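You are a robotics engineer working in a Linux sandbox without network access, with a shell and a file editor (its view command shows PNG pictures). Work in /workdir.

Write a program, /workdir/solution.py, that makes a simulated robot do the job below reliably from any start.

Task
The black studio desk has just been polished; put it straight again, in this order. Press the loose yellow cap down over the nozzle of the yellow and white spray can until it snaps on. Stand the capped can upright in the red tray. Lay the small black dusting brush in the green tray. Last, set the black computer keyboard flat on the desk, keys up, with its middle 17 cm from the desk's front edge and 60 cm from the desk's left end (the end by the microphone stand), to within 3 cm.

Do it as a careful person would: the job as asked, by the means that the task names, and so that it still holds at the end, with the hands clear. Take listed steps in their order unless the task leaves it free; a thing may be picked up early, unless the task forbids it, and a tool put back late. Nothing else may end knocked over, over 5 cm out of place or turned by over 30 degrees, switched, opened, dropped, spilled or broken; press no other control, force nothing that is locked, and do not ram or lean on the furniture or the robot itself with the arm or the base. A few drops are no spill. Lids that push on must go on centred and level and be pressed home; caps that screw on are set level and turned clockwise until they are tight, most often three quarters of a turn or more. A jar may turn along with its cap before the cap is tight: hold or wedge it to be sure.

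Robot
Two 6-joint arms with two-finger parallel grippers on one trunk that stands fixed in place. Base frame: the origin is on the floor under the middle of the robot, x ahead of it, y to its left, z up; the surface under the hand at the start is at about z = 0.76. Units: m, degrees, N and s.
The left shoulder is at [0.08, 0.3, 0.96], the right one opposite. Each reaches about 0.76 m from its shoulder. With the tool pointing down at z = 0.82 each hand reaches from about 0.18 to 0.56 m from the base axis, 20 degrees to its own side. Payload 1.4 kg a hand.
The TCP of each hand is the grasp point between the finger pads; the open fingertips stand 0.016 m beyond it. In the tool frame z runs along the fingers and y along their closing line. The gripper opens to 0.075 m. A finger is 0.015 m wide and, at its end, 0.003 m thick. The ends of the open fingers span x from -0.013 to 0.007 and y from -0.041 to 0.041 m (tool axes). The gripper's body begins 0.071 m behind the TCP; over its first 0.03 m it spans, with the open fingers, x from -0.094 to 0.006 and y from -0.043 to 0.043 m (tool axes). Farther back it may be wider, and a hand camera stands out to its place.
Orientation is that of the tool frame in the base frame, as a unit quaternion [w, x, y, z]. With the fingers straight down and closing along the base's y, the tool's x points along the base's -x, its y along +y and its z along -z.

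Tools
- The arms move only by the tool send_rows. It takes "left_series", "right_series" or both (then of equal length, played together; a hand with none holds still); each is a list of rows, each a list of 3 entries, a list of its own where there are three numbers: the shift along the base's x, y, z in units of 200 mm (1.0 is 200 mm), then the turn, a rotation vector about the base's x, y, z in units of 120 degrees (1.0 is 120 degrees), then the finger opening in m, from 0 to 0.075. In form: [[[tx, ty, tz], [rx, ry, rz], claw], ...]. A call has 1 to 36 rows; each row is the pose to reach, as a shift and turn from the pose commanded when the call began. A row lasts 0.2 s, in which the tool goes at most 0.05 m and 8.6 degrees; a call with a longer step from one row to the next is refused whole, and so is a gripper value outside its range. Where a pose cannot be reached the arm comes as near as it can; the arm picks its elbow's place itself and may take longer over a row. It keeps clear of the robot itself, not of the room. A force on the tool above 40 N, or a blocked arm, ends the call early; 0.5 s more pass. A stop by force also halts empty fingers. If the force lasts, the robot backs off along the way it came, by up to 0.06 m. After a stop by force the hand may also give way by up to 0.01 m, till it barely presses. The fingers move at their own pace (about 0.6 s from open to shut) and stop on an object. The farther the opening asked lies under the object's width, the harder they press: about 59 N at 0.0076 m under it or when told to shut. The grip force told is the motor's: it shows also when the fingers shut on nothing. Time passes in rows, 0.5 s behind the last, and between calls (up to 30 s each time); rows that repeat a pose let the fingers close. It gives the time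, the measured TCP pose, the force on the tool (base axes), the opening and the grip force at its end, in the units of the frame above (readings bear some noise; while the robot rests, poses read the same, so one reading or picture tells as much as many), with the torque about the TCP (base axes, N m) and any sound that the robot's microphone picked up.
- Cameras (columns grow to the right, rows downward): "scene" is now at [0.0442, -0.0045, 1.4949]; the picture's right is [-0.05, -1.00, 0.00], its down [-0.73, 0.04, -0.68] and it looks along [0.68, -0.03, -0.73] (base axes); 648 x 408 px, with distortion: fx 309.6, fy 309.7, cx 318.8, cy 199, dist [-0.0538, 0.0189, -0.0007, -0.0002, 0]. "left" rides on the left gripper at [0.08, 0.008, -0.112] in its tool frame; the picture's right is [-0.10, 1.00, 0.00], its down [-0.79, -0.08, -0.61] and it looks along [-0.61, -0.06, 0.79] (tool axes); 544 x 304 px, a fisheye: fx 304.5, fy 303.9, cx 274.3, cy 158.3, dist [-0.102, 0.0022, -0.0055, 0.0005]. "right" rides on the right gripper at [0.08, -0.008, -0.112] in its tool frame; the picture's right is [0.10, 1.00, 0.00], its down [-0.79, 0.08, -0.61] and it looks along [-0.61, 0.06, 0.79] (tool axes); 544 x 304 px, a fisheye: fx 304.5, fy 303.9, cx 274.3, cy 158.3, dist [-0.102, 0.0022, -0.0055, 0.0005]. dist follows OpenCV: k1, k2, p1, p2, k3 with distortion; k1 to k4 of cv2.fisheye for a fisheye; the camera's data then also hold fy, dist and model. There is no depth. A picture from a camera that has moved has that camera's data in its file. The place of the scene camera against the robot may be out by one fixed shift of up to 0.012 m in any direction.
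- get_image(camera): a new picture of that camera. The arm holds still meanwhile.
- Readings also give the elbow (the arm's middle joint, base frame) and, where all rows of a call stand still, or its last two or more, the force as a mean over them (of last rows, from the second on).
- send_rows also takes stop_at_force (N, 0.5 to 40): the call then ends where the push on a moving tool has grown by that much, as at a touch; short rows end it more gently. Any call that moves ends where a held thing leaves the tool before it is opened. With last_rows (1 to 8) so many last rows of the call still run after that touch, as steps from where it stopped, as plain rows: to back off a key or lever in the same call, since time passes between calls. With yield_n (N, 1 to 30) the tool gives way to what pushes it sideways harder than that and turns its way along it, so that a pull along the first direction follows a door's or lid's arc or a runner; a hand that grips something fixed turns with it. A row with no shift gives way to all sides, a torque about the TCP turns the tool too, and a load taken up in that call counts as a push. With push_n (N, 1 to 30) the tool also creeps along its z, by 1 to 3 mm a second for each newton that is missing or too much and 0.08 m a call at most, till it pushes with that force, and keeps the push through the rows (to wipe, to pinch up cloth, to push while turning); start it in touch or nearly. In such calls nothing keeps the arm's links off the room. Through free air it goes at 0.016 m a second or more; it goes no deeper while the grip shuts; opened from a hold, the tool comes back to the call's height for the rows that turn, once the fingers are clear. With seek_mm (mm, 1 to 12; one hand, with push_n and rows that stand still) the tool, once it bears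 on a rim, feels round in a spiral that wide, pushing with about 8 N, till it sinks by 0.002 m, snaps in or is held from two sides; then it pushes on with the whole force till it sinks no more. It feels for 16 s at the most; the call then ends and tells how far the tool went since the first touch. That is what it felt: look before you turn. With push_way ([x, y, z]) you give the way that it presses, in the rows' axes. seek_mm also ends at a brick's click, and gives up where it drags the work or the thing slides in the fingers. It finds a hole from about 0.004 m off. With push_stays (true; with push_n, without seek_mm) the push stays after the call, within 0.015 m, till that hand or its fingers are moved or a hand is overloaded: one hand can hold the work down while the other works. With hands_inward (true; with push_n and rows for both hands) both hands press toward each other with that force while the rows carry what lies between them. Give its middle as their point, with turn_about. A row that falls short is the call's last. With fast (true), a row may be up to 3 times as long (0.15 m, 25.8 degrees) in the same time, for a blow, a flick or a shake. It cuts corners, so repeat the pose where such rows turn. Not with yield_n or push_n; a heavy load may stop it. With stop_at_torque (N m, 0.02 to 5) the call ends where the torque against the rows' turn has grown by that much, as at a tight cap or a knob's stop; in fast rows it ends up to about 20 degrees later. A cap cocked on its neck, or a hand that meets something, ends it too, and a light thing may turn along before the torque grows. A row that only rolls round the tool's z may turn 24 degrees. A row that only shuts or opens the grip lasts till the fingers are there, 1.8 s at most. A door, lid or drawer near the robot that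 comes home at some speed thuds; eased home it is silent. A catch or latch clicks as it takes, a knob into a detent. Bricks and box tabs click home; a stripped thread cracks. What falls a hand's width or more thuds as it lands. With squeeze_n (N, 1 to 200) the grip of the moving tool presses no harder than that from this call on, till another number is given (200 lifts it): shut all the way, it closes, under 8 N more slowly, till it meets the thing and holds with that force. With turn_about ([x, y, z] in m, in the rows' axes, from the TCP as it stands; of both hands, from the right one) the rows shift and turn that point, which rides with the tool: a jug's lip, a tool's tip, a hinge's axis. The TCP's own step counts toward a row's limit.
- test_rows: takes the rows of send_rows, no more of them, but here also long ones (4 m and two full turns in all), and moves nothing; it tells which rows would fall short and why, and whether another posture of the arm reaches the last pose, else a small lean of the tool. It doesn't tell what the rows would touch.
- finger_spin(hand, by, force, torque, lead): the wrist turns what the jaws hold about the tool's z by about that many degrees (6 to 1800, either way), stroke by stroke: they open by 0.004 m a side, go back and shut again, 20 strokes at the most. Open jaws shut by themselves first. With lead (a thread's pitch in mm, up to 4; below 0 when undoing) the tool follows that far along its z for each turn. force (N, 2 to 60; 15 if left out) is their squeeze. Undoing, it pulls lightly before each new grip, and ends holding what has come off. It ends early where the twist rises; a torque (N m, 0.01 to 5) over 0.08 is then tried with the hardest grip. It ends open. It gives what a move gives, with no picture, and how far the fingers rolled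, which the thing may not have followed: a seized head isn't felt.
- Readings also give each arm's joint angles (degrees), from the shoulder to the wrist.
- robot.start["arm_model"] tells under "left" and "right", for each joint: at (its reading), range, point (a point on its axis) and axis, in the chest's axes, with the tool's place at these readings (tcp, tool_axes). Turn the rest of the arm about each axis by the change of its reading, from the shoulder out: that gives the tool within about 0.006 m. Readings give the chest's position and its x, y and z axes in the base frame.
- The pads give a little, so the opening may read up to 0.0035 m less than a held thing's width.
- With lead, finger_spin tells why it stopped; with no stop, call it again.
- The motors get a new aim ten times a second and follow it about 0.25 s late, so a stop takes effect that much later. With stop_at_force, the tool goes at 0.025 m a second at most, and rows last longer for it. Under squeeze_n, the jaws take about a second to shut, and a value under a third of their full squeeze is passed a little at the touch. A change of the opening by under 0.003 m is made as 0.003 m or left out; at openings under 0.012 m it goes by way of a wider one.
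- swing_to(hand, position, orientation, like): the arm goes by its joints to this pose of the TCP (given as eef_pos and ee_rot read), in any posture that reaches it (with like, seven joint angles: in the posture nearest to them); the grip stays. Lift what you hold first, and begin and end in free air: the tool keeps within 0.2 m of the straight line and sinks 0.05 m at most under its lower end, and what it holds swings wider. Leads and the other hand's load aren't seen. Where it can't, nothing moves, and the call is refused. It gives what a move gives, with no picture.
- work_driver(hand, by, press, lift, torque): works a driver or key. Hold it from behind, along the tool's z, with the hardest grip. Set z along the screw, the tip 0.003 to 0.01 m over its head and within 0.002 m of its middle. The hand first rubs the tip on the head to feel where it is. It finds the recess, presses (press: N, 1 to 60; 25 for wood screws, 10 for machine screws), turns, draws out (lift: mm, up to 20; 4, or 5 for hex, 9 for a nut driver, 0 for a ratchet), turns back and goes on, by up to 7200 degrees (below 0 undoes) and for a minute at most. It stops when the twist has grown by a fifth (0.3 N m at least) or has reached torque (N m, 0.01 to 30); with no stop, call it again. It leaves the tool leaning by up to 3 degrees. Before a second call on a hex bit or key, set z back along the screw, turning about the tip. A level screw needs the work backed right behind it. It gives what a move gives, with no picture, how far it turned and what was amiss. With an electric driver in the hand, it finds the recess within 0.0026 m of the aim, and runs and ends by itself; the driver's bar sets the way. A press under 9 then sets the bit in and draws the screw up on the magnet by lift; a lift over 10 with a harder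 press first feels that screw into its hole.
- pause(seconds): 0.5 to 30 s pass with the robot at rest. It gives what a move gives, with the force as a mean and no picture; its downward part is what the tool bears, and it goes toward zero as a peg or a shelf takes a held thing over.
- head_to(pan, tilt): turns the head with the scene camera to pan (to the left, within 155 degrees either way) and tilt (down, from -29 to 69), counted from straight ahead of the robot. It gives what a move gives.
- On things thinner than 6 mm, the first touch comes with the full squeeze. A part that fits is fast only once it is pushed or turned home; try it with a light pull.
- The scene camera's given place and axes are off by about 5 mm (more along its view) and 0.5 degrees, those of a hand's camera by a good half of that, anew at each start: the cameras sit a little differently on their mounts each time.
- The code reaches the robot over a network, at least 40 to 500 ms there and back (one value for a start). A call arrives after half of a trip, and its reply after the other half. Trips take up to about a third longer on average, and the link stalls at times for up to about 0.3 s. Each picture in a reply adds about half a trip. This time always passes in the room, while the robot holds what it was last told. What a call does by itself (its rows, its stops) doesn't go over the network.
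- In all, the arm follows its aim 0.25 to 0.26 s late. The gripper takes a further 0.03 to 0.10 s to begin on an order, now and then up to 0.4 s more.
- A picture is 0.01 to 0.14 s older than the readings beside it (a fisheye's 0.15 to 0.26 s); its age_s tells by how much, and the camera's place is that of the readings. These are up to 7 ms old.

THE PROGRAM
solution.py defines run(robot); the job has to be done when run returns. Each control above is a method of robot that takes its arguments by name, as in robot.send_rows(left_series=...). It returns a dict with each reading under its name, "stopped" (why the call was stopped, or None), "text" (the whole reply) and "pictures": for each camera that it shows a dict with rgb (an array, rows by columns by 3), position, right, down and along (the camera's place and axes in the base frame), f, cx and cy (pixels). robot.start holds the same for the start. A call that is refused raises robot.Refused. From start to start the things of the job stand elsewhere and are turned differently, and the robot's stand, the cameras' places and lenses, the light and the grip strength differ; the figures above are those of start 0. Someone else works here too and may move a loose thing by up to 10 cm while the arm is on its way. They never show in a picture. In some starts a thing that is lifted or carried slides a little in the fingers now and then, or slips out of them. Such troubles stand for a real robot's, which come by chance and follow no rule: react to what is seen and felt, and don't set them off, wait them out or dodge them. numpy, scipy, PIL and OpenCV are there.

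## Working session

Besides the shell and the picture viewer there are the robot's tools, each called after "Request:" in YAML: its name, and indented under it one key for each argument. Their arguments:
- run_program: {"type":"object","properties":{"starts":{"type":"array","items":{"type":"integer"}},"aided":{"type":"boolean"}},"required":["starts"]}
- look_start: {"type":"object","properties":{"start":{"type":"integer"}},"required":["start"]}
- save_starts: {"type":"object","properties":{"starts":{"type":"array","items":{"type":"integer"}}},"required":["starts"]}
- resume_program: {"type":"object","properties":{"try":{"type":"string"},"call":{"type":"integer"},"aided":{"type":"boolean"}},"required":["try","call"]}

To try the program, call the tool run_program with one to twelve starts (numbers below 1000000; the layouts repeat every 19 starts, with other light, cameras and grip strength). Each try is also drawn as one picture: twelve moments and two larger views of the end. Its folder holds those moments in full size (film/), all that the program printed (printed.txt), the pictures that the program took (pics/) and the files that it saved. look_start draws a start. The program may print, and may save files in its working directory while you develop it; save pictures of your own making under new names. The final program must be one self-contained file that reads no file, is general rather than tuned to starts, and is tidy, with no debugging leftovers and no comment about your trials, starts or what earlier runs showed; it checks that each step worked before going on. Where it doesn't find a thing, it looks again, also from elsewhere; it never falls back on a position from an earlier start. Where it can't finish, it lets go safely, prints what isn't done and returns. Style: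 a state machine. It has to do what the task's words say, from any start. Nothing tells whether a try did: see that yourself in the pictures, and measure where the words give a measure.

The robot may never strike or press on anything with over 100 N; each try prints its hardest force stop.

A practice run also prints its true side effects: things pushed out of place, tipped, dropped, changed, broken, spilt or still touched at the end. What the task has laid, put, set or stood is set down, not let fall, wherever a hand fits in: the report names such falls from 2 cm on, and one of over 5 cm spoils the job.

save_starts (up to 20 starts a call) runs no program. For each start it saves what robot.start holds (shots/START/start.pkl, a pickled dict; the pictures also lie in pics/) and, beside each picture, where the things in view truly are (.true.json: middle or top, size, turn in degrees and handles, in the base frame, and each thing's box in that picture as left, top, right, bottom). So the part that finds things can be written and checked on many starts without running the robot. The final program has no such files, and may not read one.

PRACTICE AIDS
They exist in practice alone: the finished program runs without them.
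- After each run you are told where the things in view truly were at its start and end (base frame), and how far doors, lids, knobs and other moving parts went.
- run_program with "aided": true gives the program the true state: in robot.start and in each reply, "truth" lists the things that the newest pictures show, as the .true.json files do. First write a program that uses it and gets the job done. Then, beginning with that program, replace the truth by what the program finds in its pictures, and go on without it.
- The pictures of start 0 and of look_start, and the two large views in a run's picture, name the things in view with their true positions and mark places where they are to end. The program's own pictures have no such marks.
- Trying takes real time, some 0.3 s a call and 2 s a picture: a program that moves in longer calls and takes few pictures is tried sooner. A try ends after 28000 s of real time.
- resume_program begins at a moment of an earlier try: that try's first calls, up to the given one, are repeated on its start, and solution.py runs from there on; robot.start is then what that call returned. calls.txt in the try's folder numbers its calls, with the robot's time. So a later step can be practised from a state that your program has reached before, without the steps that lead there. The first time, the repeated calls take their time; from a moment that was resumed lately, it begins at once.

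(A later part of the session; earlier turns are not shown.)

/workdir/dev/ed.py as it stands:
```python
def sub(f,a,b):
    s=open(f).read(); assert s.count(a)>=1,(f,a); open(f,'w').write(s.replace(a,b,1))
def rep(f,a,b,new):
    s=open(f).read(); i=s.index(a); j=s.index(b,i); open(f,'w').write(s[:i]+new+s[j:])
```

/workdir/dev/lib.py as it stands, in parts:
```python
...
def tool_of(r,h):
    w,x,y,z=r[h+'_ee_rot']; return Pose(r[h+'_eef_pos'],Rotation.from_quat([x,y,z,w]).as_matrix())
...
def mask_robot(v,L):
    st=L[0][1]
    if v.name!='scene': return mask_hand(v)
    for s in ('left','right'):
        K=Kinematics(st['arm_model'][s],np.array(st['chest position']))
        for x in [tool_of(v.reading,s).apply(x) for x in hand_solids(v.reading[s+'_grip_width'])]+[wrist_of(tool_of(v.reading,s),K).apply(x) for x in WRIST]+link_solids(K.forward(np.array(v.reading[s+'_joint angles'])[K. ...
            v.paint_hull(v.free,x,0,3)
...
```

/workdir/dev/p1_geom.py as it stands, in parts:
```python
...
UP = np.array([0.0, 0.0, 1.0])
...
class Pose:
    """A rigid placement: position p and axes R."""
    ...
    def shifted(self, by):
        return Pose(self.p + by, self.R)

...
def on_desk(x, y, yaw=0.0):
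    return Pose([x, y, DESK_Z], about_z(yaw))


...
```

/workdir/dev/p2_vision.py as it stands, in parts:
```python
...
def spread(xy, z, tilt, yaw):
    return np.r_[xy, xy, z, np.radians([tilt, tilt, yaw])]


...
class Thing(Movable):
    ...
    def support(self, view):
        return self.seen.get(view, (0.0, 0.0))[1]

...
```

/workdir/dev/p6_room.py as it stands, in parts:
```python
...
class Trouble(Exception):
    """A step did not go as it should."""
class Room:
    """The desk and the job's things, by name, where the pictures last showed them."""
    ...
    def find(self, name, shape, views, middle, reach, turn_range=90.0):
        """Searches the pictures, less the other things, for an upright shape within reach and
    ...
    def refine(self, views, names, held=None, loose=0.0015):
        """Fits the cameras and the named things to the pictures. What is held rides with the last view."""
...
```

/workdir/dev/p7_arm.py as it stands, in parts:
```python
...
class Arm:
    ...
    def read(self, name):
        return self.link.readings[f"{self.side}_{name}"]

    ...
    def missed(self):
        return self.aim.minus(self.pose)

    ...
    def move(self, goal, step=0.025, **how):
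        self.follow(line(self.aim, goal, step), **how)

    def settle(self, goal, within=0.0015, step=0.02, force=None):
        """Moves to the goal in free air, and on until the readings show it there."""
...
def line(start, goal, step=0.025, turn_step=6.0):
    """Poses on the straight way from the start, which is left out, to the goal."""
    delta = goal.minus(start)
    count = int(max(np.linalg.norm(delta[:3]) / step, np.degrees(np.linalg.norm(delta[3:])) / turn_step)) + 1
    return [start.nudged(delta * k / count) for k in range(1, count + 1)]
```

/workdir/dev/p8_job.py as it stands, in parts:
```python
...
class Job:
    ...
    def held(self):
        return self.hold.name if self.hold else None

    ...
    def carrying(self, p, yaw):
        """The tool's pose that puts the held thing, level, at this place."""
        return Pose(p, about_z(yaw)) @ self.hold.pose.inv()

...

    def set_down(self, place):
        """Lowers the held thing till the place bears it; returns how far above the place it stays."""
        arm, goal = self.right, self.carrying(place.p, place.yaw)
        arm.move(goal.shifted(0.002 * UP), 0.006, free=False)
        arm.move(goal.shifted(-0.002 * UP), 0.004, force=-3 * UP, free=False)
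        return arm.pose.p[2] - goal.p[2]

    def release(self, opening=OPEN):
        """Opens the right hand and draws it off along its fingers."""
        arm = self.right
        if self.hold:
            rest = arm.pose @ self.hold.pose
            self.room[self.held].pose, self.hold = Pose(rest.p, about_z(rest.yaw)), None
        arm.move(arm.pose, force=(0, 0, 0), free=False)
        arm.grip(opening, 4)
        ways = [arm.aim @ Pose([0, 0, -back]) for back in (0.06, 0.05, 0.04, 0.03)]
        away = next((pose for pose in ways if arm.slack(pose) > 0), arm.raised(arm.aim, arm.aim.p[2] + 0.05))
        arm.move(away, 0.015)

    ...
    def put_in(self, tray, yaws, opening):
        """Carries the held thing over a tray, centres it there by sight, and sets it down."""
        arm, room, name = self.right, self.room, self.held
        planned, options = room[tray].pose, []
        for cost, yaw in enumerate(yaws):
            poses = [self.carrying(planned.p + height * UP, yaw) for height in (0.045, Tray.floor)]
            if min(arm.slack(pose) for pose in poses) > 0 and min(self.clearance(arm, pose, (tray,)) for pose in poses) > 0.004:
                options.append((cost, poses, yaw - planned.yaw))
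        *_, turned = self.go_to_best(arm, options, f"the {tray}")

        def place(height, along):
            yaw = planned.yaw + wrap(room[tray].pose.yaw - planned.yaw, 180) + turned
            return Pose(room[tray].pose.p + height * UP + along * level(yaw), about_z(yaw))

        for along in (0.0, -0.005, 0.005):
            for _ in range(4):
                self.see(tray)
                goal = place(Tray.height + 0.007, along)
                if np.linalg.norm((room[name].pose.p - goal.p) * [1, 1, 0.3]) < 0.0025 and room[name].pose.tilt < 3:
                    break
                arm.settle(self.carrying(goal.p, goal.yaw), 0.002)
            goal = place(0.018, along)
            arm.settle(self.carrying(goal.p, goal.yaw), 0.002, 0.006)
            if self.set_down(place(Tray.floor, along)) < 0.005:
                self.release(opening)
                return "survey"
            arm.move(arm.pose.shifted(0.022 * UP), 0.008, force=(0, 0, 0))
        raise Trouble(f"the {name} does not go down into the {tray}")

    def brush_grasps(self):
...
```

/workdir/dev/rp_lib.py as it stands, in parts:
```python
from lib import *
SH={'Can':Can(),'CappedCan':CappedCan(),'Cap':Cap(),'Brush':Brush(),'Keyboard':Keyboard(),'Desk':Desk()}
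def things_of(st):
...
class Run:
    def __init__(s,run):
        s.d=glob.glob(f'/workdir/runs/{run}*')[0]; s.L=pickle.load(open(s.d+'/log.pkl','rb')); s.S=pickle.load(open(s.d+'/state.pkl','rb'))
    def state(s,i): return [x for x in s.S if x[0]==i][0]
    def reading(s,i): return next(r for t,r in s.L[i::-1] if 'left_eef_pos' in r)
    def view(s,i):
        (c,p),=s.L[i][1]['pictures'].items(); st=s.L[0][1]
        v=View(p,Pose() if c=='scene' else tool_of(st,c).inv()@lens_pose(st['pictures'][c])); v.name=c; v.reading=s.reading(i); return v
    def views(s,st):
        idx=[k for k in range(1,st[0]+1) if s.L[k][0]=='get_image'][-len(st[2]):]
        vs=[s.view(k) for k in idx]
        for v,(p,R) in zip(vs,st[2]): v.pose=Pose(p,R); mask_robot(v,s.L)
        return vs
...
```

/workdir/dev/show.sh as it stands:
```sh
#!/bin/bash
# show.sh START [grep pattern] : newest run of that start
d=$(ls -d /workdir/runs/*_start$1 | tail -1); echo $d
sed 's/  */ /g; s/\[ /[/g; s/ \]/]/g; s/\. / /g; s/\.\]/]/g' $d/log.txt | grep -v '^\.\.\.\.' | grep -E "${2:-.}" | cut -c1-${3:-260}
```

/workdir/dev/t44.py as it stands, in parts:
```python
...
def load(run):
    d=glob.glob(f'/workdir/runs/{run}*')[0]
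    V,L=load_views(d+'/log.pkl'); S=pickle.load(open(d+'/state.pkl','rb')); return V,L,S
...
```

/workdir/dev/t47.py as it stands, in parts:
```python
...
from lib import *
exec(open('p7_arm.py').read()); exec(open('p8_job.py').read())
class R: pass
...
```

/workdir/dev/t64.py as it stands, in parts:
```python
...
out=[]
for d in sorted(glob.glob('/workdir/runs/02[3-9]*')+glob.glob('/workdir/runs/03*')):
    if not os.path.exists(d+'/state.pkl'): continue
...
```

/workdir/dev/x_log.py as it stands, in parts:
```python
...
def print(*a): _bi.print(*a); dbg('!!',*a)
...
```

View /workdir/pics/a.png

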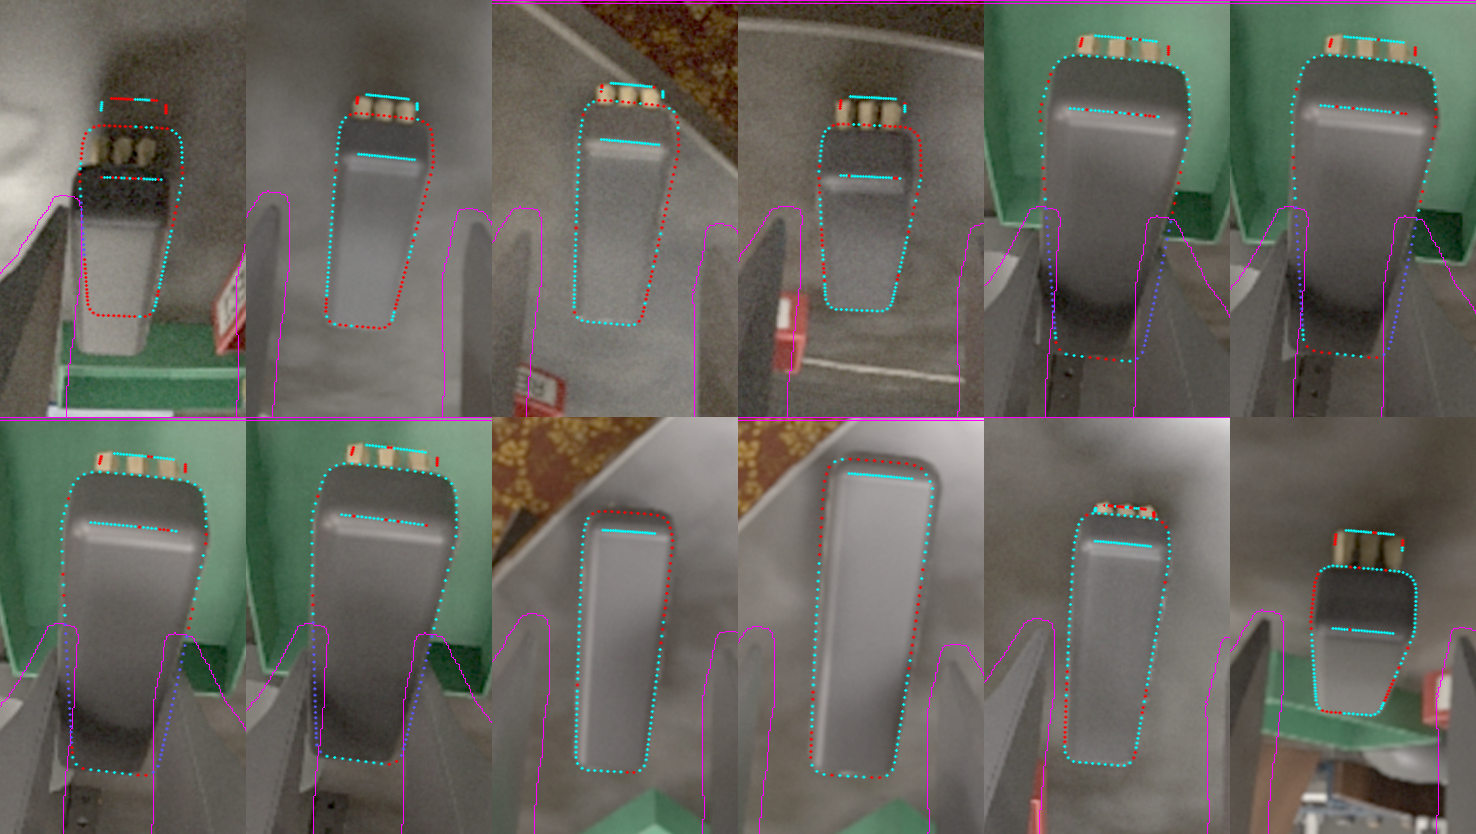

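```bash
cd /workdir/dev; cat > e_tmp.py <<'E'
from ed import *
rep('p8_job.py','''    def set_down(self, place):''','''    def release(self''','''    def set_down(self, place):
        """Lowers the held thing till something bears it; returns how far above the place it stays."""
        arm, goal = self.right, self.carrying(place.p, place.yaw)
        for pose in line(arm.aim, goal.shifted(0.002 * UP), 0.005):
            arm.move(pose, free=pose.p[2] > goal.p[2] + 0.011)
            if arm.missed[2] < -0.006:
                break
        else:
            arm.move(goal.shifted(-0.002 * UP), 0.004, force=-3 * UP, free=False)
        return arm.pose.p[2] - goal.p[2]

''')
sub('p8_job.py','''            goal = place(0.018, along)
            arm.settle(self.carrying(goal.p, goal.yaw), 0.002, 0.006)
''','')
sub('p8_job.py','''        raise Trouble(f"the {name} does not go down into the {tray}")
''','''        print(f"The {name} does not go down into the {tray} as it is held.")
        return "put_down"
''')
E
python e_tmp.py; ./show.sh 63 . 200 | sed -n '/== shift_keyboard/,$p' | sed -n '30,120p' | sed -E 's/ w0\.[0-9]//; s/\{.*keyboard.: (\([^)]*\)).*\}/kb \1/'
```

```text
 193 l [294 574 789] miss [-0.7 -1.7 -2.6 -0.7 0.5 0.3] F [0.1 -8.9 -0.7] ft [0.3, 11.3, 0.3] lag [55.7 12.5]
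 194 l [295 564 789] miss [-1.5 -1.8 -2.5 -0.5 0.3 0] F [0.1 -9.1 -0.7] ft [0.7, 11.3, 0.7] lag [57 12.7]
 195 l [294 554 788] miss [-0.7 -2.1 -1.9 -0.4 0.4 -0.1] F [0.1 -9.3 -0.7] ft [-0.2, 10.3, 0.0] lag [58.2 12.9]
 196 l [294 542 788] miss [-0.3 0.4 -1.9 -0.2 -0 -0.1] F [0.1 -9.6 -0.8] ft [0.6, 9.2, 0.6] lag [56.9 12.8]
 197 l [294 529 788] miss [0.1 0.9 -1.7 0.3 0.1 -0.2] F [0.1 -9.5 -0.8] ft [0.5, 10.2, 0.7] lag [55.7 12.4]
 198 l [294 517 788] miss [-0.2 -0.5 -1.3 -0.3 -0.4 -0.2] F [0.1 -9.4 -0.8] ft [0.3, 9.7, 0.5] lag [55.8 12.5]
 199 l [295 508 787] miss [-0.5 -2.5 -1.1 -0.4 0.2 -0.1] F [0.1 -9.5 -0.8] ft [0.2, 11.8, 0.7] lag [58 12.8]
 200 l [294 494 787] miss [-0.1 1.7 -1 0.1 0.1 0] F [0.1 -9.8 -0.8] ft [-2.0, 6.0, 3.2] lag [55.1 12.5]
 201 l [294 477 787] miss [0.8 5.3 -0.8 1.1 -0.8 0.4] F [0.1 -9.6 -0.8] ft [0.9, 9.4, 0.6] lag [49.2 10.9]
 202 l [297 499 845] miss [-3.2 -4.1 -4.5 -1 0.6 0.2]
== survey 203 t 268.1
 204 l [60 559 1004] miss [0.2 0.9 -4 -0.6 0.5 -0.3]
 S kb (313, 259, 4) off [0.0972 0.0007] spare 0.0055 0.0
== shift_keyboard 208 t 274.9
 210 l [216 285 841] miss [-0.6 0.5 0.3 0.2 -0 0.5]
 211 l [214 285 824] miss [2.4 0.4 2.1 0.1 -1.2 -0.1]
 214 l [214 286 787] miss [2.2 -0.1 0.4 -0 -0.3 0]
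 215 l [215 286 786] miss [0.9 -0.4 0.9 0.1 -0.3 -0.1]
 216 l [224 286 786] miss [-0.9 0 -0.4 0 0.3 0]
 217 l [231 286 784] miss [-0.6 0.7 -0.8 -0.1 0.3 0.1]
 218 l [239 286 781] miss [-0.4 0.9 -0.2 -0.1 0.3 0]
 219 l [247 286 782] miss [-1.6 1.4 -0.7 -0.1 0.1 -0]
 220 l [248 286 782] miss [6.1 1.6 -0.6 0.1 -0.9 0.2]
 221 l [249 287 782] miss [6 1 -0.6 0.2 -1.6 0] F [1 0.1 -0.1]
 222 l [249 287 782] miss [6.5 1.2 -0.6 0.2 -1.7 -0.1] F [2 0.1 -0.2]
 223 l [249 287 782] miss [3.9 1.2 -0.4 0.1 -0.9 0.1] F [3 0.2 -0.4]
 224 l [249 286 782] miss [3.8 1.5 -0.4 0.1 -0.8 0.1] F [4 0.3 -0.5] ft [-1.6, 1.1, 2.1] lag [36.9 8.1]
 225 l [250 287 782] miss [3.4 1 -0.5 0.1 -0.6 0.2] F [5 0.3 -0.6] ft [-6.0, 0.1, -0.6] lag [50.8 10.4]
 226 l [251 287 782] miss [3.2 0.9 -0.8 0.1 -0.6 0] F [5.9 0.4 -0.7] ft [-7.7, -0.1, 1.7] lag [59.6 12.2]
 227 l [251 287 782] miss [3.6 0.9 -0.8 0.1 -0.6 0.2] F [6.9 0.5 -0.8] ft [-9.2, -0.9, 1.9] lag [68.4 13.9]
 228 l [255 288 783] miss [-0.4 0.3 -1.4 -0.1 0 -0.2] F [7.9 0.5 -1] ft [-10.9, -0.5, 1.9] lag [73.4 15]
 229 l [256 288 783] miss [10.8 1.4 -1.9 0 -2.1 0.4] F [7.9 0.5 -1] ft [-11.9, 1.3, 3.2] lag [82.3 16.6]
 230 l [260 289 783] miss [0.6 -0.2 -1.7 -0.1 -0.2 0.1] F [8.8 0.6 -1.1] ft [-5.4, 0.7, 3.6] lag [78.6 16.6]
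 231 l [268 289 783] miss [3.1 0.1 -2.2 -0.1 -1 0] F [8.9 0.6 -1.1] ft [-13.7, 1.1, 4.6] lag [83 17.2]
 232 l [270 289 784] miss [10.5 0.5 -2.4 0 -1.9 0.5] F [9.2 0.6 -1.1] ft [-13.4, 0.6, 5.5] lag [92.4 18.8]
 ** 233 stopped in row 2 (left hand): the arm was blocked (hand on something outside); the commanded pose is now the measured one []
 234 l [272 291 783] miss [0 0 0 0 0 0]
 235 l [257 288 836] miss [-4.9 0.4 -1.3 -0.2 1.1 -0.4]
!! shift_keyboard: the left arm was hindered: stopped in row 2 (left hand): the arm was blocked (hand on something outside); the commanded pose is now the measured one
== back_off 236 t 323.1
== survey 236 t 323.1
 237 l [63 555 1001] miss [-3.3 5.1 -1.3 0.5 0.5 -0.2]
 S kb (336, 261, 2) off [0.0743 -0.001] spare 0.0054 0.0
== shift_keyboard 241 t 331.3
 244 l [242 258 842] miss [-5.7 -1.3 -0.7 -0.6 -0.7 -0.3]
 245 l [236 257 826] miss [0 0.2 0.2 -0.2 -0.2 0.3]
 248 l [235 258 789] miss [0.9 -1.3 -1.9 -0.1 0 -0.2]
 249 l [236 257 787] miss [-0.5 0.2 0.3 -0.2 -0.1 0.1]
 250 l [243 257 786] miss [-0.3 -0.3 -0.7 0.1 0.4 -0.1]
 251 l [252 256 785] miss [-1.4 1.4 -1.8 -0 0.3 -0.1]
 252 l [259 257 783] miss [-0.3 0.9 -1.4 -0.3 0.2 -0.2]
 253 l [266 257 782] miss [-0 0.5 -1.1 0.3 0.1 0.1]
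 254 l [268 257 783] miss [4.6 1.6 -1.8 0.1 -1.1 0] F [0 0 -0]
 255 l [269 256 783] miss [6.5 1.8 -2 0.1 -1.6 -0.1] F [0.5 0 -0]
 256 l [269 256 783] miss [6.8 1.9 -2 0.1 -1.6 -0.1] F [1.5 0.1 -0.1]
 257 l [269 256 783] miss [3.7 2.2 -2.2 0.1 -1.4 -0.1] F [2.5 0.1 -0.2]
 258 l [269 256 783] miss [3.8 2.5 -2.2 -0.1 -1.1 -0] F [3.5 0.1 -0.3] ft [-3.9, -1.2, 5.4] lag [24.8 7.3]
 259 l [269 256 783] miss [3.6 2.5 -2.2 -0 -1 0] F [4.5 0.2 -0.4] ft [-6.3, -2.1, 5.6] lag [31.8 8.8]
 260 l [270 255 783] miss [3.7 2.8 -2 -0 -0.9 -0.1] F [5.5 0.2 -0.4] ft [-7.7, -3.6, 6.1] lag [39.1 10.3]
 261 l [270 255 783] miss [3.6 2.9 -2 -0 -0.9 0.1] F [6.5 0.2 -0.5] ft [-9.0, -5.6, 6.7] lag [46.2 11.7]
 262 l [270 255 783] miss [3.7 3.1 -2.1 -0.1 -0.8 0.1] F [7.5 0.3 -0.6] ft [-12.2, -3.7, 8.2] lag [53.4 13.1]
 263 l [276 256 784] miss [-1.8 2.5 -2.5 0.2 0.4 -0.2] F [8.5 0.3 -0.7] ft [-10.0, -1.1, 3.3] lag [55.5 13.4]
 264 l [286 258 783] miss [1.7 0.5 -1.8 -0.3 0.2 -0.2] F [8.3 0.3 -0.7] ft [-12.9, -1.8, 5.7] lag [61.8 13.6]
 265 l [288 258 783] miss [10.5 0.7 -2.1 -0.3 -2 -0.3] F [8.5 0.3 -0.7] ft [-20.0, -4.1, 15.0] lag [71.9 15.9]
 266 l [294 258 784] miss [-2.8 0.9 -2.5 -0.3 0 -0] F [9.6 0.4 -0.8] ft [-8.0, -1.8, 5.5] lag [64.4 15.1]
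 267 l [313 260 784] miss [-7 -0.5 -2.4 -0 1.8 0.3] F [9.3 0.3 -0.7] ft [-11.4, -0.1, 1.5] lag [62.8 13.5]
 268 l [327 261 783] miss [-1.7 -1 -1.8 0 0.5 -0.1] F [8.6 0.3 -0.7] ft [-11.9, 0.5, 2.3] lag [63 13.7]
 269 l [328 261 783] miss [10.7 -0.5 -2 -0.7 -1.9 0] F [8.5 0.3 -0.7] ft [-17.4, -2.7, 9.9] lag [73.4 15.8]
 270 l [328 261 783] miss [4 -0.6 -2 -0.5 -1.7 0.1] F [9.5 0.4 -0.8] ft [-11.3, -3.4, 10.5] lag [72.2 16.8]
 271 l [328 261 783] miss [3.8 -0.5 -2 -0.4 -1.4 0.1] F [10.5 0.4 -0.8] ft [-10.4, -4.0, 9.4] lag [79.8 18.5]
 272 l [339 260 783] miss [-6.4 0.7 -2 0.2 1.7 -0] F [11.5 0.4 -0.9] ft [-11.9, -1.7, 4.0] lag [78.5 17.4]
 ** 273 ['heard: click']
 273 l [322 259 838] miss [-0.9 1.1 -2.7 0.1 0.6 -0.2]
== survey 274 t 386.0
 276 l [65 558 1002] miss [-4.8 1.8 -1.5 -0.9 0.4 0.3]
 S kb (409, 263, 2) off [0.0012 -0.0043] spare 0.0056 0.
== finish 280 t 398.8
!! The desk is put straight.
```

```bash
cd /workdir/dev; grep -c "click" /workdir/runs/0[23]*/log.txt | grep -v ':0'; python - <<'E'
from rp_lib import *
R=Run('033_start63')
for i in (272,273): print(i,R.L[i][1]['text'][:1500].replace('\n',' | '))
E
grep -n "" /workdir/runs/033_start63/calls.txt | sed -n '271,274p' | cut -c1-700; ls /workdir/runs/033_start63 /workdir/runs/033_start63/film
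```

```text
/workdir/runs/033_start63/log.txt:1
272 time_s: 383.7 | left_eef_pos: [0.3389, 0.2597, 0.7832] | left_ee_rot: [0.102, 0.686, 0.713, 0.103] | left_ft_force: [-11.9, -1.7, 4.0] | left_ft_torque: [-0.02, 0.33, 0.02] | left_grip_width: 0.0 | left_grasp_force: 0.1 | left_joint angles: [20.1, 12.8, 0.0, 144.6, 7.0, 96.0, -68.5] | left_elbow: [0.1341, 0.2731, 1.2172] | right_eef_pos: [0.3133, -0.4494, 1.0011] | right_ee_rot: [0.008, 0.27, 0.963, 0.004] | right_ft_force: [-0.6, -0.2, 0.7] | right_ft_torque: [0.01, 0.01, 0.05] | right_grip_width: 0.0476 | right_grasp_force: 0.0 | right_joint angles: [-31.0, 14.1, 0.0, 83.9, 81.3, 89.3, 0.4] | right_elbow: [0.132, -0.3429, 1.2159] | left joints allow a turn about the tool's z of: [40.0, -200.0] | chest position: [-0.0001, -0.0001, 0.9602] | chest axes: [[1.0, 0.0, 0.0002], [0.0, 1.0, 0.0], [-0.0002, 0.0, 1.0]] | head pan, tilt: [37.9, 51.9] | stops so far: 1
273 time_s: 386.0 | left_eef_pos: [0.3218, 0.2589, 0.8379] | left_ee_rot: [0.095, 0.686, 0.715, 0.097] | left_ft_force: [0.6, 0.5, -3.0] | left_ft_torque: [-0.03, -0.01, -0.04] | left_grip_width: 0.0 | left_grasp_force: 0.1 | left_joint angles: [21.6, -0.6, 0.0, 142.0, 24.2, 96.2, -66.9] | left_elbow: [0.0758, 0.2941, 1.2238] | right_eef_pos: [0.3133, -0.4494, 1.0011] | right_ee_rot: [0.008, 0.27, 0.963, 0.004] | right_ft_force: [-0.3, 0.2, 0.6] | right_ft_torque: [0.0, -0.02, -0.03] | right_grip_width: 0.0476 | right_grasp_force: 0.1 | right_joint angles: [-31.0, 14.1, 0.0, 83.9, 81.3, 89.3, 0.4] | right_elbow: [0.132, -0.3429, 1.2159] | left joints allow a turn about the tool's z of: [50.0, -200.0] | chest position: [0.0, -0.0001, 0.9602] | chest axes: [[1.0, 0.0, 0.0], [0.0, 1.0, 0.0], [0.0, 0.0, 1.0]] | head pan, tilt: [37.9, 51.9] | heard: click | stops so far: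 1
271:271 382.5 s send_rows
272:272 383.7 s send_rows
273:273 386.0 s send_rows
274:274 386.4 s test_rows
/workdir/runs/033_start63:
calls.txt
film
film.png
log.pkl
log.txt
moves.pkl
pics
printed.txt
solution.py
state.pkl

/workdir/runs/033_start63/film:
00_0s.png
01_28s.png
02_58s.png
03_96s.png
04_129s.png
05_169s.png
06_198s.png
07_221s.png
08_272s.png
09_329s.png
10_371s.png
11_399s.png
```

```bash
cd /workdir/dev; f() { ./show.sh $1 . 200 | grep -B$2 -A2 "$3" | sed -E 's/ w0\.[0-9]//; s/\{.*keyboard.: (\([^)]*\)).*\}/kb \1/'; echo; }; f 57 8 'cannot reach'; f 62 10 'left hand is held'; f 66 9 '\*\* 258'
```

```text
 187 l [400 704 782] miss [0.2 1.6 0.4 0.2 -0.2 -0]
 188 l [401 706 780] miss [-0.7 -0.4 1.9 -0.3 0.2 0]
 189 l [399 700 781] miss [0.8 -1.2 0.7 0.4 -0.2 0]
 190 l [399 699 786] miss [0.5 -5.8 -3.7 -1.4 0.6 -0.5] F [-0 -0.1 -0]
 191 l [399 699 783] miss [0.6 -6.5 -0.9 -1.4 0.6 -0.5] F [-0 -0.8 -0.1]
 192 l [400 698 784] miss [0.3 -6.2 -2.4 -1.2 0.3 -0.4] F [-0 -1.8 -0.1]
 193 l [400 697 789] miss [-0.7 -3.4 -7.1 -0.9 0 0] F [-0 -2.7 -0.2]
 193 l [400 697 789] miss [-0.6 0 -7.1 -0.9 0 0]
!! shift_keyboard: the left arm cannot reach
== back_off 194 t 269.0
== survey 194 t 269.0

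 183 l [392 670 778] miss [1.6 -1.5 2.1 -0.3 -0.3 0.5] F [-0 -0 -3]
 184 l [392 671 778] miss [1.3 -2 -1.9 -0.4 0.1 0.1] F [-0 -0 -3]
 185 l [392 671 778] miss [1.3 -2 -5.6 -0.1 0.1 0.1] F [-0 -0 -3]
 186 l [392 671 777] miss [1.5 -1.9 -9.3 -0 0.4 -0.2] F [-0 -0 -3]
 187 l [390 667 787] miss [3.3 2.2 1.9 1.2 -0.1 -0.1]
 188 l [396 671 787] miss [-2.4 -1.7 -4.9 -1 0.4 -0.1]
 189 l [393 670 784] miss [0.2 -1.4 -1.5 -0.5 0.1 0.2]
 190 l [393 668 780] miss [0.7 0.4 2.7 0.1 -0.1 0.2]
 191 l [393 667 780] miss [0.2 2.3 2 0.2 -0.1 0.3]
 192 l [396 673 791] miss [-2.9 -4.3 -8.7 -0.8 0.7 -0.1]
!! shift_keyboard: the left hand is held up
== back_off 193 t 230.8
== survey 193 t 230.8

 249 l [290 250 781] miss [6.3 0.3 0.2 -0.1 -1.2 0.1] F [1.1 0 -0.1]
 250 l [290 250 781] miss [6.8 0.5 0.4 -0 -1.6 0.2] F [2.1 0 -0.2]
 251 l [290 250 782] miss [3.8 0 -1 -0 -0.6 -0.1] F [3.1 0 -0.2]
 252 l [290 250 781] miss [3.6 0 -0.1 -0.1 -0.9 -0] F [4.1 0 -0.3] ft [-8.5, 0.9, 2.9] lag [44.5 8.5]
 253 l [291 250 782] miss [3.7 -0.1 -0.4 -0 -0.8 0.1] F [5.1 0 -0.4] ft [-9.4, -2.9, -0.5] lag [53.1 10.2]
 254 l [291 251 782] miss [3.8 -0.5 -0.3 -0.1 -0.7 0.1] F [6.1 0.1 -0.5] ft [-10.4, 0.0, 2.2] lag [62.3 11.9]
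 255 l [294 251 782] miss [1.2 -0.5 -1.1 -0.1 -0.5 0.1] F [7.1 0.1 -0.6] ft [-7.8, -0.2, 1.0] lag [68.3 13.4]
 256 l [298 251 782] miss [-0.1 -0.8 -1 0.1 -0.2 -0.2] F [7.2 0.1 -0.6] ft [-10.6, -1.3, 0.9] lag [68.1 13.4]
 257 l [299 251 781] miss [11.1 -0.9 0.4 0 -2.3 0.5] F [7.2 0.1 -0.6] ft [-12.8, -0.4, 6.7] lag [76.7 15.2]
 ** 258 stopped in row 3 (left hand): the arm was blocked (hand on something outside); the commanded pose is now the measured one []
 259 l [305 252 784] miss [0 0 0 0 0 0]
 260 l [289 249 842] miss [-8.3 0.7 -6.5 0.2 2 -0.3]
```

```bash
cd /workdir/dev; python - <<'E'
from rp_lib import *
np.set_printoptions(precision=2)
for run,a,b in (('033_start57',183,193),('033_start62',180,192)):
    R=Run(run); M=pickle.load(open(R.d+'/moves.pkl','rb')); print(run, 'q',[m['q'] for m in M if m['i']==b][0])
    for m in M:
        if a<=m['i']<=b: print(m['i'],'dq',m['q']-m['q0'],'lag',m['lag'],'short',m['short'],'way',m['way'].astype(int), R.L[m['i']][1]['left_ft_force'])
    print(m['friction'], tool_of(R.L[b][1],'left').R.round(2))
E
```

```text
033_start57 q [-60.3  68.8  47.2  53.3  61.4  29.8]
183 dq [-0.1  0.1 -0.1  0.   0.   0. ] lag [ 0.18  1.34  1.74 -2.01  1.04 -0.07] short [ 0.16  0.5   0.57 -1.47 -0.47  0.3 ] way [ 1  1  1 -1 -1  1] [-2.6, -4.7, 4.9]
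184 dq [ 0.   0.   0.  -0.1 -0.1  0. ] lag [ 0.19  1.5   2.18 -2.63  1.12 -0.15] short [ 0.18  0.71  0.91 -2.05 -0.39  0.23] way [ 1  1  1 -1 -1  1] [-3.0, -4.9, 6.8]
185 dq [ 0.1 -0.6 -0.4  1.3 -0.4  0.1] lag [ 0.14 -1.41 -0.08 -0.31 -0.15  0.21] short [ 0.12 -0.32 -0.16 -0.16  0.04  0.2 ] way [ 1 -1 -1  1 -1  1] [-1.0, -0.7, -2.6]
186 dq [ 0.   0.2  0.  -1.3  0.   0.1] lag [ 0.17 -0.14  0.81 -0.51 -0.17  0.31] short [ 0.05 -0.06  0.56 -0.08 -0.03  0.11] way [ 1  1  1 -1 -1  1] [-0.7, 0.2, 0.7]
187 dq [0.1 0.  0.4 0.4 0.  0.2] lag [ 0.1   0.08  0.23 -0.19 -0.21  0.21] short [-0.07  0.22 -0.53  0.06 -0.04 -0.08] way [ 1  1  1  1 -1  1] [-3.0, -6.2, 1.2]
188 dq [ 0.   0.   0.3 -1.   0.  -0.1] lag [ 0.07  0.16 -0.35  0.36 -0.19 -0.07] short [-0.04  0.09 -0.62  0.86  0.01 -0.04] way [ 1  1  1 -1 -1 -1] [-0.5, -1.2, -1.8]
189 dq [ 0.2 -1.9  3.6 -1.1  0.   0.2] lag [ 0.22 -2.24  1.99 -1.3   0.16  0.42] short [ 0.15 -1.17  2.18 -1.53  0.08  0.2 ] way [ 1 -1  1 -1  1  1] [3.9, 6.7, -1.4]
190 dq [ 0.2 -4.2  7.3 -5.3  0.4  0.7] lag [ 0.44 -0.81  0.25  0.82 -0.09  0.14] short [ 0.32  0.94 -0.97  1.58 -0.21 -0.14] way [ 1 -1  1 -1  1  1] [2.9, 9.2, -1.5]
191 dq [ 0.   0.1  0.5 -0.6  0.   0. ] lag [ 0.66  0.31  0.12  2.24 -0.52  0.08] short [ 0.37  0.47 -0.69  1.74 -0.2  -0.09] way [ 1  1  1  1 -1  1] [1.6, 6.4, -0.1]
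192 dq [ 0.1  0.  -0.4  0.7  0.2  0.1] lag [ 0.83  0.39 -0.12  2.73 -1.02 -0.02] short [ 0.27  0.27  0.17  0.81 -0.41 -0.09] way [ 1  1 -1  1 -1  1] [-2.5, -2.2, 1.1]
193 dq [ 0.1  0.4 -1.9  1.9  0.  -0.3] lag [ 0.8   0.76  0.71  2.4  -1.45 -0.19] short [ 0.    0.54  0.74 -0.5  -0.43  0.1 ] way [ 1  1 -1  1 -1 -1] [-3.8, -4.6, 1.5]
193 dq [0. 0. 0. 0. 0. 0.] lag [ 0.8   0.76  0.71  2.4  -1.45 -0.19] short [-0.17  1.74 -1.65  0.79 -0.46 -0.1 ] way [-1  1 -1  1 -1 -1] [-3.8, -4.6, 1.5]
[0.08 0.36 0.37 0.1  0.18 0.14] [[-0.07 -0.87  0.5 ]
 [-1.    0.02 -0.1 ]
 [ 0.07 -0.5  -0.86]]
033_start62 q [-56.2  70.2  40.6  65.   56.8 -30.1]
180 dq [ 0.   0.6  5.3 -6.5  0.2 -0.3] lag [ 0.04  1.   -0.17  0.11  0.05 -0.17] short [-0.04  0.6   0.21 -0.38  0.02  0.2 ] way [ 1  1  1 -1  1 -1] [-2.0, -1.1, 0.5]
181 dq [ 0.   1.1  0.2 -0.1  0.   0.1] lag [ 0.05  0.61 -0.35 -0.05  0.03  0.31] short [ 0.01 -0.35 -0.14 -0.2  -0.02  0.2 ] way [ 1  1  1 -1  1  1] [-5.3, -8.4, 0.3]
182 dq [ 0.  -0.2 -0.2 -0.6  0.   0.6] lag [-0.01 -0.75 -0.67  0.32  0.04 -0.1 ] short [-0.06 -0.24  0.14  0.37  0.01 -0.39] way [ 1 -1 -1 -1  1  1] [1.4, 2.7, -0.9]
183 dq [-0.1  0.9  0.3 -0.8  0.4 -1.1] lag [ 0.06  0.97  1.14 -0.7   0.83 -0.2 ] short [ 0.07 -0.57  0.83 -0.51 -0.45  0.67] way [ 1  1  1 -1  1 -1] [-5.3, -6.9, 2.2]
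184 dq [-0.1 -0.2  0.6 -0.5 -0.3  0.3] lag [ 0.18  1.65  0.63 -0.48  0.88 -0.  ] short [ 0.19  0.15  0.24 -0.26 -0.13  0.41] way [ 1  1  1 -1 -1  1] [2.7, 6.2, 4.5]
185 dq [-0.1  0.   0.  -0.1 -0.1  0.1] lag [ 0.24  1.57  1.55 -1.49  1.06 -0.05] short [ 0.25  0.12  1.06 -1.23  0.06  0.37] way [ 1  1  1 -1 -1  1] [2.6, 5.6, 5.1]
186 dq [-0.1 -0.2  0.6 -0.5 -0.4  0.1] lag [ 0.36  2.26  0.92 -1.35  1.38 -0.27] short [ 0.38  0.84  0.38 -1.06  0.38  0.16] way [ 1  1  1 -1 -1  1] [-0.9, 0.8, 6.4]
187 dq [ 0.  -0.3 -1.4  3.1 -0.1  0. ] lag [ 0.34 -1.26 -0.35 -0.34  0.62  0.24] short [ 0.34 -0.51  0.29 -1.    0.58  0.29] way [ 1 -1 -1  1  1  1] [0.0, 0.4, -1.8]
188 dq [ 0.6 -1.1  1.6 -3.   0.8  0.5] lag [ 0.12 -0.05 -1.06  0.6   0.3  -0.07] short [-0.18  1.09 -0.88  0.99 -0.27 -0.27] way [ 1 -1  1 -1  1  1] [2.6, 6.1, -0.7]
189 dq [-0.2  1.  -1.   1.   0.  -0.6] lag [-0.03  1.67 -1.23  0.72 -0.36 -0.18] short [ 0.03  0.24 -0.02  0.07 -0.21  0.32] way [-1  1 -1  1 -1 -1] [-3.6, -7.2, 1.1]
190 dq [-0.1  0.5  0.   0.  -0.3  0. ] lag [ 0.    1.33 -0.9   0.77 -0.31  0.25] short [ 0.04 -0.33  0.03  0.02  0.02  0.25] way [-1  1  1  1 -1  1] [-0.7, 0.7, 1.2]
191 dq [ 0.2 -0.3  0.5  0.   0.   0.1] lag [ 0.04 -0.3  -1.34  0.84 -0.29  0.45] short [-0.13 -0.01 -0.48  0.09  0.03  0.23] way [ 1 -1  1  1 -1  1] [2.2, 5.1, -1.5]
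192 dq [-0.1 -0.2 -2.2  0.9 -0.1  0.2] lag [-0.01 -0.08 -0.01  0.06 -0.19  0.36] short [ 0.03  0.1   1.85 -0.86  0.1  -0.07] way [-1 -1 -1  1 -1  1] [2.5, 5.9, -0.8]
[0.05 0.63 0.25 0.1  0.24 0.14] [[-0.82 -0.31  0.49]
 [-0.47  0.85 -0.25]
 [-0.34 -0.44 -0.83]]
```

```bash
cd /workdir/dev; cat > t71.py <<'E'
import re,glob,sys,numpy as np
for d in sorted(glob.glob('/workdir/runs/03[0-9]*')):
    L=open(d+'/log.txt').read().split('== ')
    out=[]
    for blk in L:
        if not blk.startswith('shift_keyboard'): continue
        rows=[]
        for l in blk.split('\n'):
            m=re.match(r'\s*(\d+) l \[(.*?)\] miss \[(.*?)\](?: F \[(.*?)\])?',l)
            if m: rows.append([np.array((m.group(k) or '0 0 0').split(),float) for k in (2,3,4)])
        k=[i for i,r in enumerate(rows) if np.hypot(*r[2][:2])>2.2]
        if not k: out.append('-'); continue
        way=rows[k[0]][2]*[1,1,0]; way/=np.linalg.norm(way)
        s=np.array([r[0]@way for r in rows]); j=k[0]
        start=np.median(s[1:4])
        out.append('%s %.0f (r%.0f)'%('xy'[int(abs(way[1])>.7)],s[j]-start,np.hypot(rows[j][0][0]-80,rows[j][0][1]-300)))
    print(d[14:],out)
E
python t71.py
```

```text
030_start14 ['y 27 (r370)', 'x 31 (r231)', 'x 27 (r303)', '-', '-']
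030_start2 ['y 24 (r371)', '-', '-', '-', '-', '-', '-', 'x 24 (r234)', 'x 7 (r220)', 'x 24 (r236)', 'x 22 (r244)', 'x 5 (r228)']
030_start44 ['y 39 (r376)', 'y 32 (r338)', '-', '-', '-', '-', '-', 'x 33 (r221)', 'y 31 (r349)', 'x 29 (r253)']
031_start2 ['y 23 (r372)', 'x 10 (r317)', 'y 12 (r337)', 'x 27 (r254)', 'x 20 (r251)']
031_start44 ['y 39 (r375)', 'y 32 (r337)', 'x 25 (r248)', 'y 33 (r295)', 'y 32 (r296)', 'y 32 (r296)', 'x 26 (r202)']
032_start2 ['y 23 (r373)', 'x 11 (r236)']
032_start25 ['y 34 (r376)', 'y 27 (r339)', 'x 20 (r167)']
032_start44 ['y 38 (r375)', 'y 31 (r339)', 'x 22 (r168)']
033_start55 ['y 31 (r463)', 'x 37 (r318)']
033_start57 ['y 9 (r510)', 'y 7 (r515)', 'x 21 (r256)']
033_start58 ['y 24 (r424)', 'x 31 (r277)']
033_start60 ['y 23 (r513)', 'x 30 (r326)']
033_start61 ['y 23 (r387)', 'x 29 (r253)']
033_start62 ['-', 'y 11 (r464)']
033_start63 ['y 30 (r369)', 'x 35 (r169)', 'x 33 (r194)']
033_start64 ['y 24 (r530)']
033_start65 ['y 29 (r398)', 'x 34 (r242)']
033_start66 ['y 22 (r397)', 'x 28 (r216)', 'x 23 (r228)']
033_start67 ['y 19 (r425)', 'x 26 (r204)']
033_start73 ['y 12 (r489)', 'x 24 (r193)']
```

```bash
cd /workdir/dev; cat > t72.py <<'E'
import re,glob,sys,numpy as np
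for d in sorted(glob.glob('/workdir/runs/0[23]*')):
    try: L=open(d+'/log.txt').read().split('\n')
    except: continue
    last={}; states=[]; out=[]
    for l in L:
        if l.startswith('=='): states.append(l.split()[1])
        if ' F [' in l and ' l [' in l: states.append('pushed')
        if l.strip().startswith('S {'):
            now=eval(l[l.index('{'):l.index('}')+1])
            for n,p in now.items():
                if n in last and np.hypot(p[0]-last[n][0],p[1]-last[n][1])>20:
                    mine={'can':{'put_down','stand_can'},'cap':{'bring_cap','put_down'},'brush':{'lay_brush','put_down'},'keyboard':{'pushed'}}.get(n,set())
                    if not mine&set(states): out.append((n,last[n],p,[s for s in states if s not in('survey','back_off')][-1:]))
            last=now; states=[]
    if out: print(d[14:],out)
E
python t72.py; cat t41.py | head -40
```

```text
021_start10 [('brush', (352, -285, 23), (378, -213, 24), ['take_brush'])]
021_start18 [('red tray', (536, -230, -89), (524, -212, -9), ['put_down']), ('red tray', (524, -212, -9), (539, -233, -88), ['stand_can']), ('brush', (402, -263, -21), (399, -192, -18), ['take_brush'])]
023_start21 [('desk', (316, 819, -1), (307, 801, 0), ['put_down'])]
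023_start37 [('brush', (398, -265, -22), (384, -181, -25), ['take_brush'])]
027_start34 [('brush', (291, -224, 37), (338, -138, 38), ['take_brush'])]
027_start36 [('can', (598, -182, 158), (516, -49, 170), ['take_brush']), ('red tray', (588, -181, -89), (533, -189, 80), ['take_brush']), ('cap', (625, -22, -162), (679, -24, -170), ['fetch_can']), ('cap', (679, -24, -170), (658, -12, -144), ['fetch_can']), ('cap', (658, -12, -144), (679, -28, -170), ['fetch_can']), ('cap', (679, -28, -170), (595, -51, 173), ['take_cap']), ('can', (516, -52, 170), (513, -207, 172), ['take_cap']), ('red tray', (542, -185, -90), (585, -205, 0), ['take_cap']), ('cap', (595, -51, 173), (553, -63, 173), ['take_cap']), ('red tray', (585, -205, 0), (557, -197, -80), ['take_cap']), ('can', (513, -207, 172), (514, -187, -171), ['take_cap']), ('can', (514, -187, -171), (496, -62, 170), ['take_cap'])]
027_start48 [('desk', (248, 854, 2), (293, 855, 0), ['put_down']), ('desk', (293, 855, 0), (250, 849, 3), ['stand_can']), ('desk', (251, 848, 3), (293, 855, 0), ['pushed'])]
033_start55 [('brush', (490, -170, -85), (467, -77, -86), ['take_brush'])]
033_start57 [('brush', (418, -145, 30), (405, -82, 29), ['take_brush'])]
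033_start73 [('brush', (370, -140, 7), (351, -57, 1), ['take_brush'])]
from lib import *
exec(open('p7_arm.py').read()); exec(open('p8_job.py').read())
class R: pass
def job_of(s):
    r=R(); r.start=pickle.load(open(f'/workdir/shots/{s}/start.pkl','rb')); j=Job(r)
    T=json.load(open(glob.glob(f'/workdir/shots/{s}/pics/*scene*.true.json')[0]))['things']; t=true_things(T)
    c=t['corner']; t.setdefault('cap',on_desk(c.p[0]+.1,c.p[1]-.905))
    for k,n in dict(corner='desk',red='red tray',green='green tray',can='can',cap='cap',brush='brush',keyboard='keyboard').items():
        p=t[k]
        if k=='keyboard': p=Pose(p.p,about_z(p.yaw+90))
        j.room.things[n]=Thing(SHAPES[n],p)
    return j
if __name__=='__main__':
  for s in range(19):
    j=job_of(s); j.room.things.pop('cap'); j.room.things['can']=Thing(SHAPES['capped can'],j.room['red tray'].pose)
    o=j.brush_grasps(); b=j.room['brush'].pose
    best={}
    for c,p in o:
        pitch=round(np.degrees(np.arccos(-p[2].R[2,2])),-1); best[pitch]=min(best.get(pitch,999),round(c-0.4*abs(pitch-10)))
    print(s,b.p[:2],round(wrap(b.yaw-j.right.bearing(b.p),180)),best)
```

```bash
cd /workdir/dev; cat > t73.py <<'E'
from rp_lib import *
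def one(d):
    R=Run.__new__(Run); R.L=pickle.load(open(d+'/log.pkl','rb')); out=[]
    for i,(t,r) in enumerate(R.L):
        if t!='get_image' or 'scene' not in r['pictures']: continue
        rd=R.reading(i); pan=rd['head pan, tilt'][0]
        if abs(pan-38)>2 or rd['left_eef_pos'][2]<0.95: continue
        v=R.view(i); mask_robot(v,R.L); v.spread=spread(0.002,0.002,0.15,0.15); room=Room()
        if not room.find('desk',SH['Desk'],[v],on_desk(0.32,0.85),(0.17,0.22),4.0): out.append((i,None)); continue
        f=room.find('keyboard',SH['Keyboard'],[v],room['desk'].pose@Pose([0.17,-0.55,0]),(0.18,0.3),50.)
        room.refine([v],['desk','keyboard'][:1+f],loose=0.02)
        out.append((i,np.r_[room['desk'].pose.p[:2]*1000,room['desk'].pose.yaw,room['desk'].support(v),room['keyboard'].support(v) if f else 0]))
    return out
for d in sorted(glob.glob('/workdir/runs/02[1-9]*')+glob.glob('/workdir/runs/03*'))[int(sys.argv[1])::2]:
    o=one(d); A=np.array([x for i,x in o if x is not None])
    if not len(A): print(d[14:],'none',o); continue
    m=np.median(A,0); bad=[(i,None if x is None else x.round(1)) for i,x in o if x is None or np.abs(x-m)[:2].max()>4]
    print(d[14:],len(o),m[:3].round(1),'min sup',A[:,3:].min(0).round(2),bad or '',flush=True)
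E
(ulimit -v 2500000; timeout 550 python t73.py 0 > /tmp/a0.txt & timeout 550 python t73.py 1 > /tmp/a1.txt; wait); sort /tmp/a0.txt /tmp/a1.txt | sed 's/  */ /g' | cut -c1-200
```

```text
021_start10 19 [295.1 859. -0.5] min sup [0.78 0.78] 
021_start12 12 [288.2 892.3 0.8] min sup [0.9 0.98] 
021_start14 8 [294.3 856.8 -0. ] min sup [0.93 0.85] 
021_start18 20 [295.7 793.5 0.6] min sup [0.94 1. ] 
021_start6 19 [249.3 850. -0.2] min sup [0.93 0.99] 
021_start9 11 [300.8 856. 0.3] min sup [0.92 0.99] 
023_start21 10 [316.6 818.9 -0.7] min sup [0.93 0.95] 
023_start26 7 [343. 807.4 -0.2] min sup [0.93 0.91] 
023_start31 8 [297.9 898.1 0.1] min sup [0.89 0.98] 
023_start35 8 [242.5 920.6 0. ] min sup [0.94 0.93] Traceback (most recent call last):
  File "/workdir/dev/t73.py", line 15, in <module>
    o=one(d); A=np.array([x for i,x in o if x is not None])
  File "/workdir/dev/t73.py", line 3, in one
    R=Run.__new__(Run); R.L=pickle.load(open(d+'/log.pkl','rb')); out=[]
                                        ~~~~^^^^^^^^^^^^^^^^^^^
FileNotFoundError: [Errno 2] No such file or directory: '/workdir/runs/022_start0/log.pkl'
Traceback (most recent call last):
  File "/workdir/dev/t73.py", line 15, in <module>
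    o=one(d); A=np.array([x for i,x in o if x is not None])
  File "/workdir/dev/t73.py", line 3, in one
    R=Run.__new__(Run); R.L=pickle.load(open(d+'/log.pkl','rb')); out=[]
                                        ~~~~^^^^^^^^^^^^^^^^^^^
FileNotFoundError: [Errno 2] No such file or directory: '/workdir/runs/024_start25/log.pkl'
```

```bash
cd /workdir/dev; sed -i "s|^    o=one(d);|    if not os.path.exists(d+'/log.pkl') or d[14:17]<'023': continue\n    o=one(d);|" t73.py; (ulimit -v 2500000; timeout 560 python t73.py 0 > /tmp/a0.txt & timeout 560 python t73.py 1 > /tmp/a1.txt; wait); sort /tmp/a0.txt /tmp/a1.txt | sed 's/  */ /g; s/array//g' | cut -c1-220
```

```text
023_start21 10 [316.6 818.9 -0.7] min sup [0.93 0.95] 
023_start25 19 [249.3 860.2 -0.1] min sup [0.87 1. ] 
023_start26 7 [343. 807.4 -0.2] min sup [0.93 0.91] 
023_start29 8 [305. 829.7 -0.4] min sup [0.9 0.89] 
023_start31 8 [297.9 898.1 0.1] min sup [0.89 0.98] 
023_start32 7 [298.2 810.4 -0.1] min sup [0.92 1. ] 
023_start35 8 [242.5 920.6 0. ] min sup [0.94 0.93] 
023_start37 9 [304.6 802.1 -0.3] min sup [0.89 0.99] 
027_start22 8 [342.3 856.9 -0.1] min sup [0.97 0.95] 
027_start30 8 [286.6 805.5 -0.1] min sup [0.91 0.99] 
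027_start34 9 [247.5 851.9 -0.3] min sup [0.93 0.99] 
027_start36 13 [349.5 875. 0.1] min sup [0.96 0.84] 
027_start40 8 [291.5 817.2 0.3] min sup [0.95 0.99] 
027_start44 17 [245.3 861.5 0.2] min sup [0.92 0.99] 
027_start48 8 [285.1 859.4 0.7] min sup [0.66 0.92] [(8, ([252. , 854.5, 2.5, 0.7, 0.9])), (45, ([252.6, 854.7, 2.5, 0.7, 0.9])), (49, ([252. , 854.7, 2.5, 0.7, 0.9])), (50, ([295.4, 861.4, 0.1, 0.9, 1. ])), (118, ([295.
027_start54 1 [251.7 912.4 0.1] min sup [0.93 0.82] 
029_start44 4 [243.8 860.9 0.3] min sup [0.91 1. ] 
029_start48 10 [253.1 854.7 2.5] min sup [0.71 0.93] 
030_start14 8 [294.1 857.2 -0. ] min sup [0.95 0.79] 
030_start2 15 [320.5 819.4 -0.2] min sup [0.84 0.73] 
030_start44 13 [243.6 861. 0.3] min sup [0.89 1. ] 
031_start2 8 [322.1 822. -0.2] min sup [0.91 0.51] 
031_start44 10 [244.3 860.7 0.3] min sup [0.95 1. ] 
032_start2 5 [321.5 820.2 -0.3] min sup [0.85 0.52] 
032_start25 6 [249.2 860.4 -0.2] min sup [0.89 0.99] 
032_start44 6 [243.9 861.3 0.3] min sup [0.94 0.99] 
033_start55 10 [344. 859. 0.5] min sup [0.96 0.96] 
033_start57 10 [312.3 913.4 -0.3] min sup [0.91 0.89] 
033_start58 8 [285.9 813.8 0.2] min sup [0.95 0.88] 
033_start60 8 [339.6 857.9 -0.1] min sup [0.94 0.92] 
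033_start61 10 [255.9 799.6 -0.2] min sup [0.94 0.99] 
033_start62 9 [254.8 850.5 -0.4] min sup [0.93 0.98] 
033_start63 9 [232.1 861.5 1. ] min sup [0.95 0.99] 
033_start64 10 [343.1 803.8 -0.1] min sup [0.97 0.94] 
033_start65 8 [247.4 851.9 0.1] min sup [0.95 0.99] 
033_start66 11 [303.7 855.1 -0.3] min sup [0.93 0.98] 
033_start67 8 [291.7 850. -0.4] min sup [0.9 1. ] 
033_start73 10 [245.2 911.1 0. ] min sup [0.97 0.96] 
```

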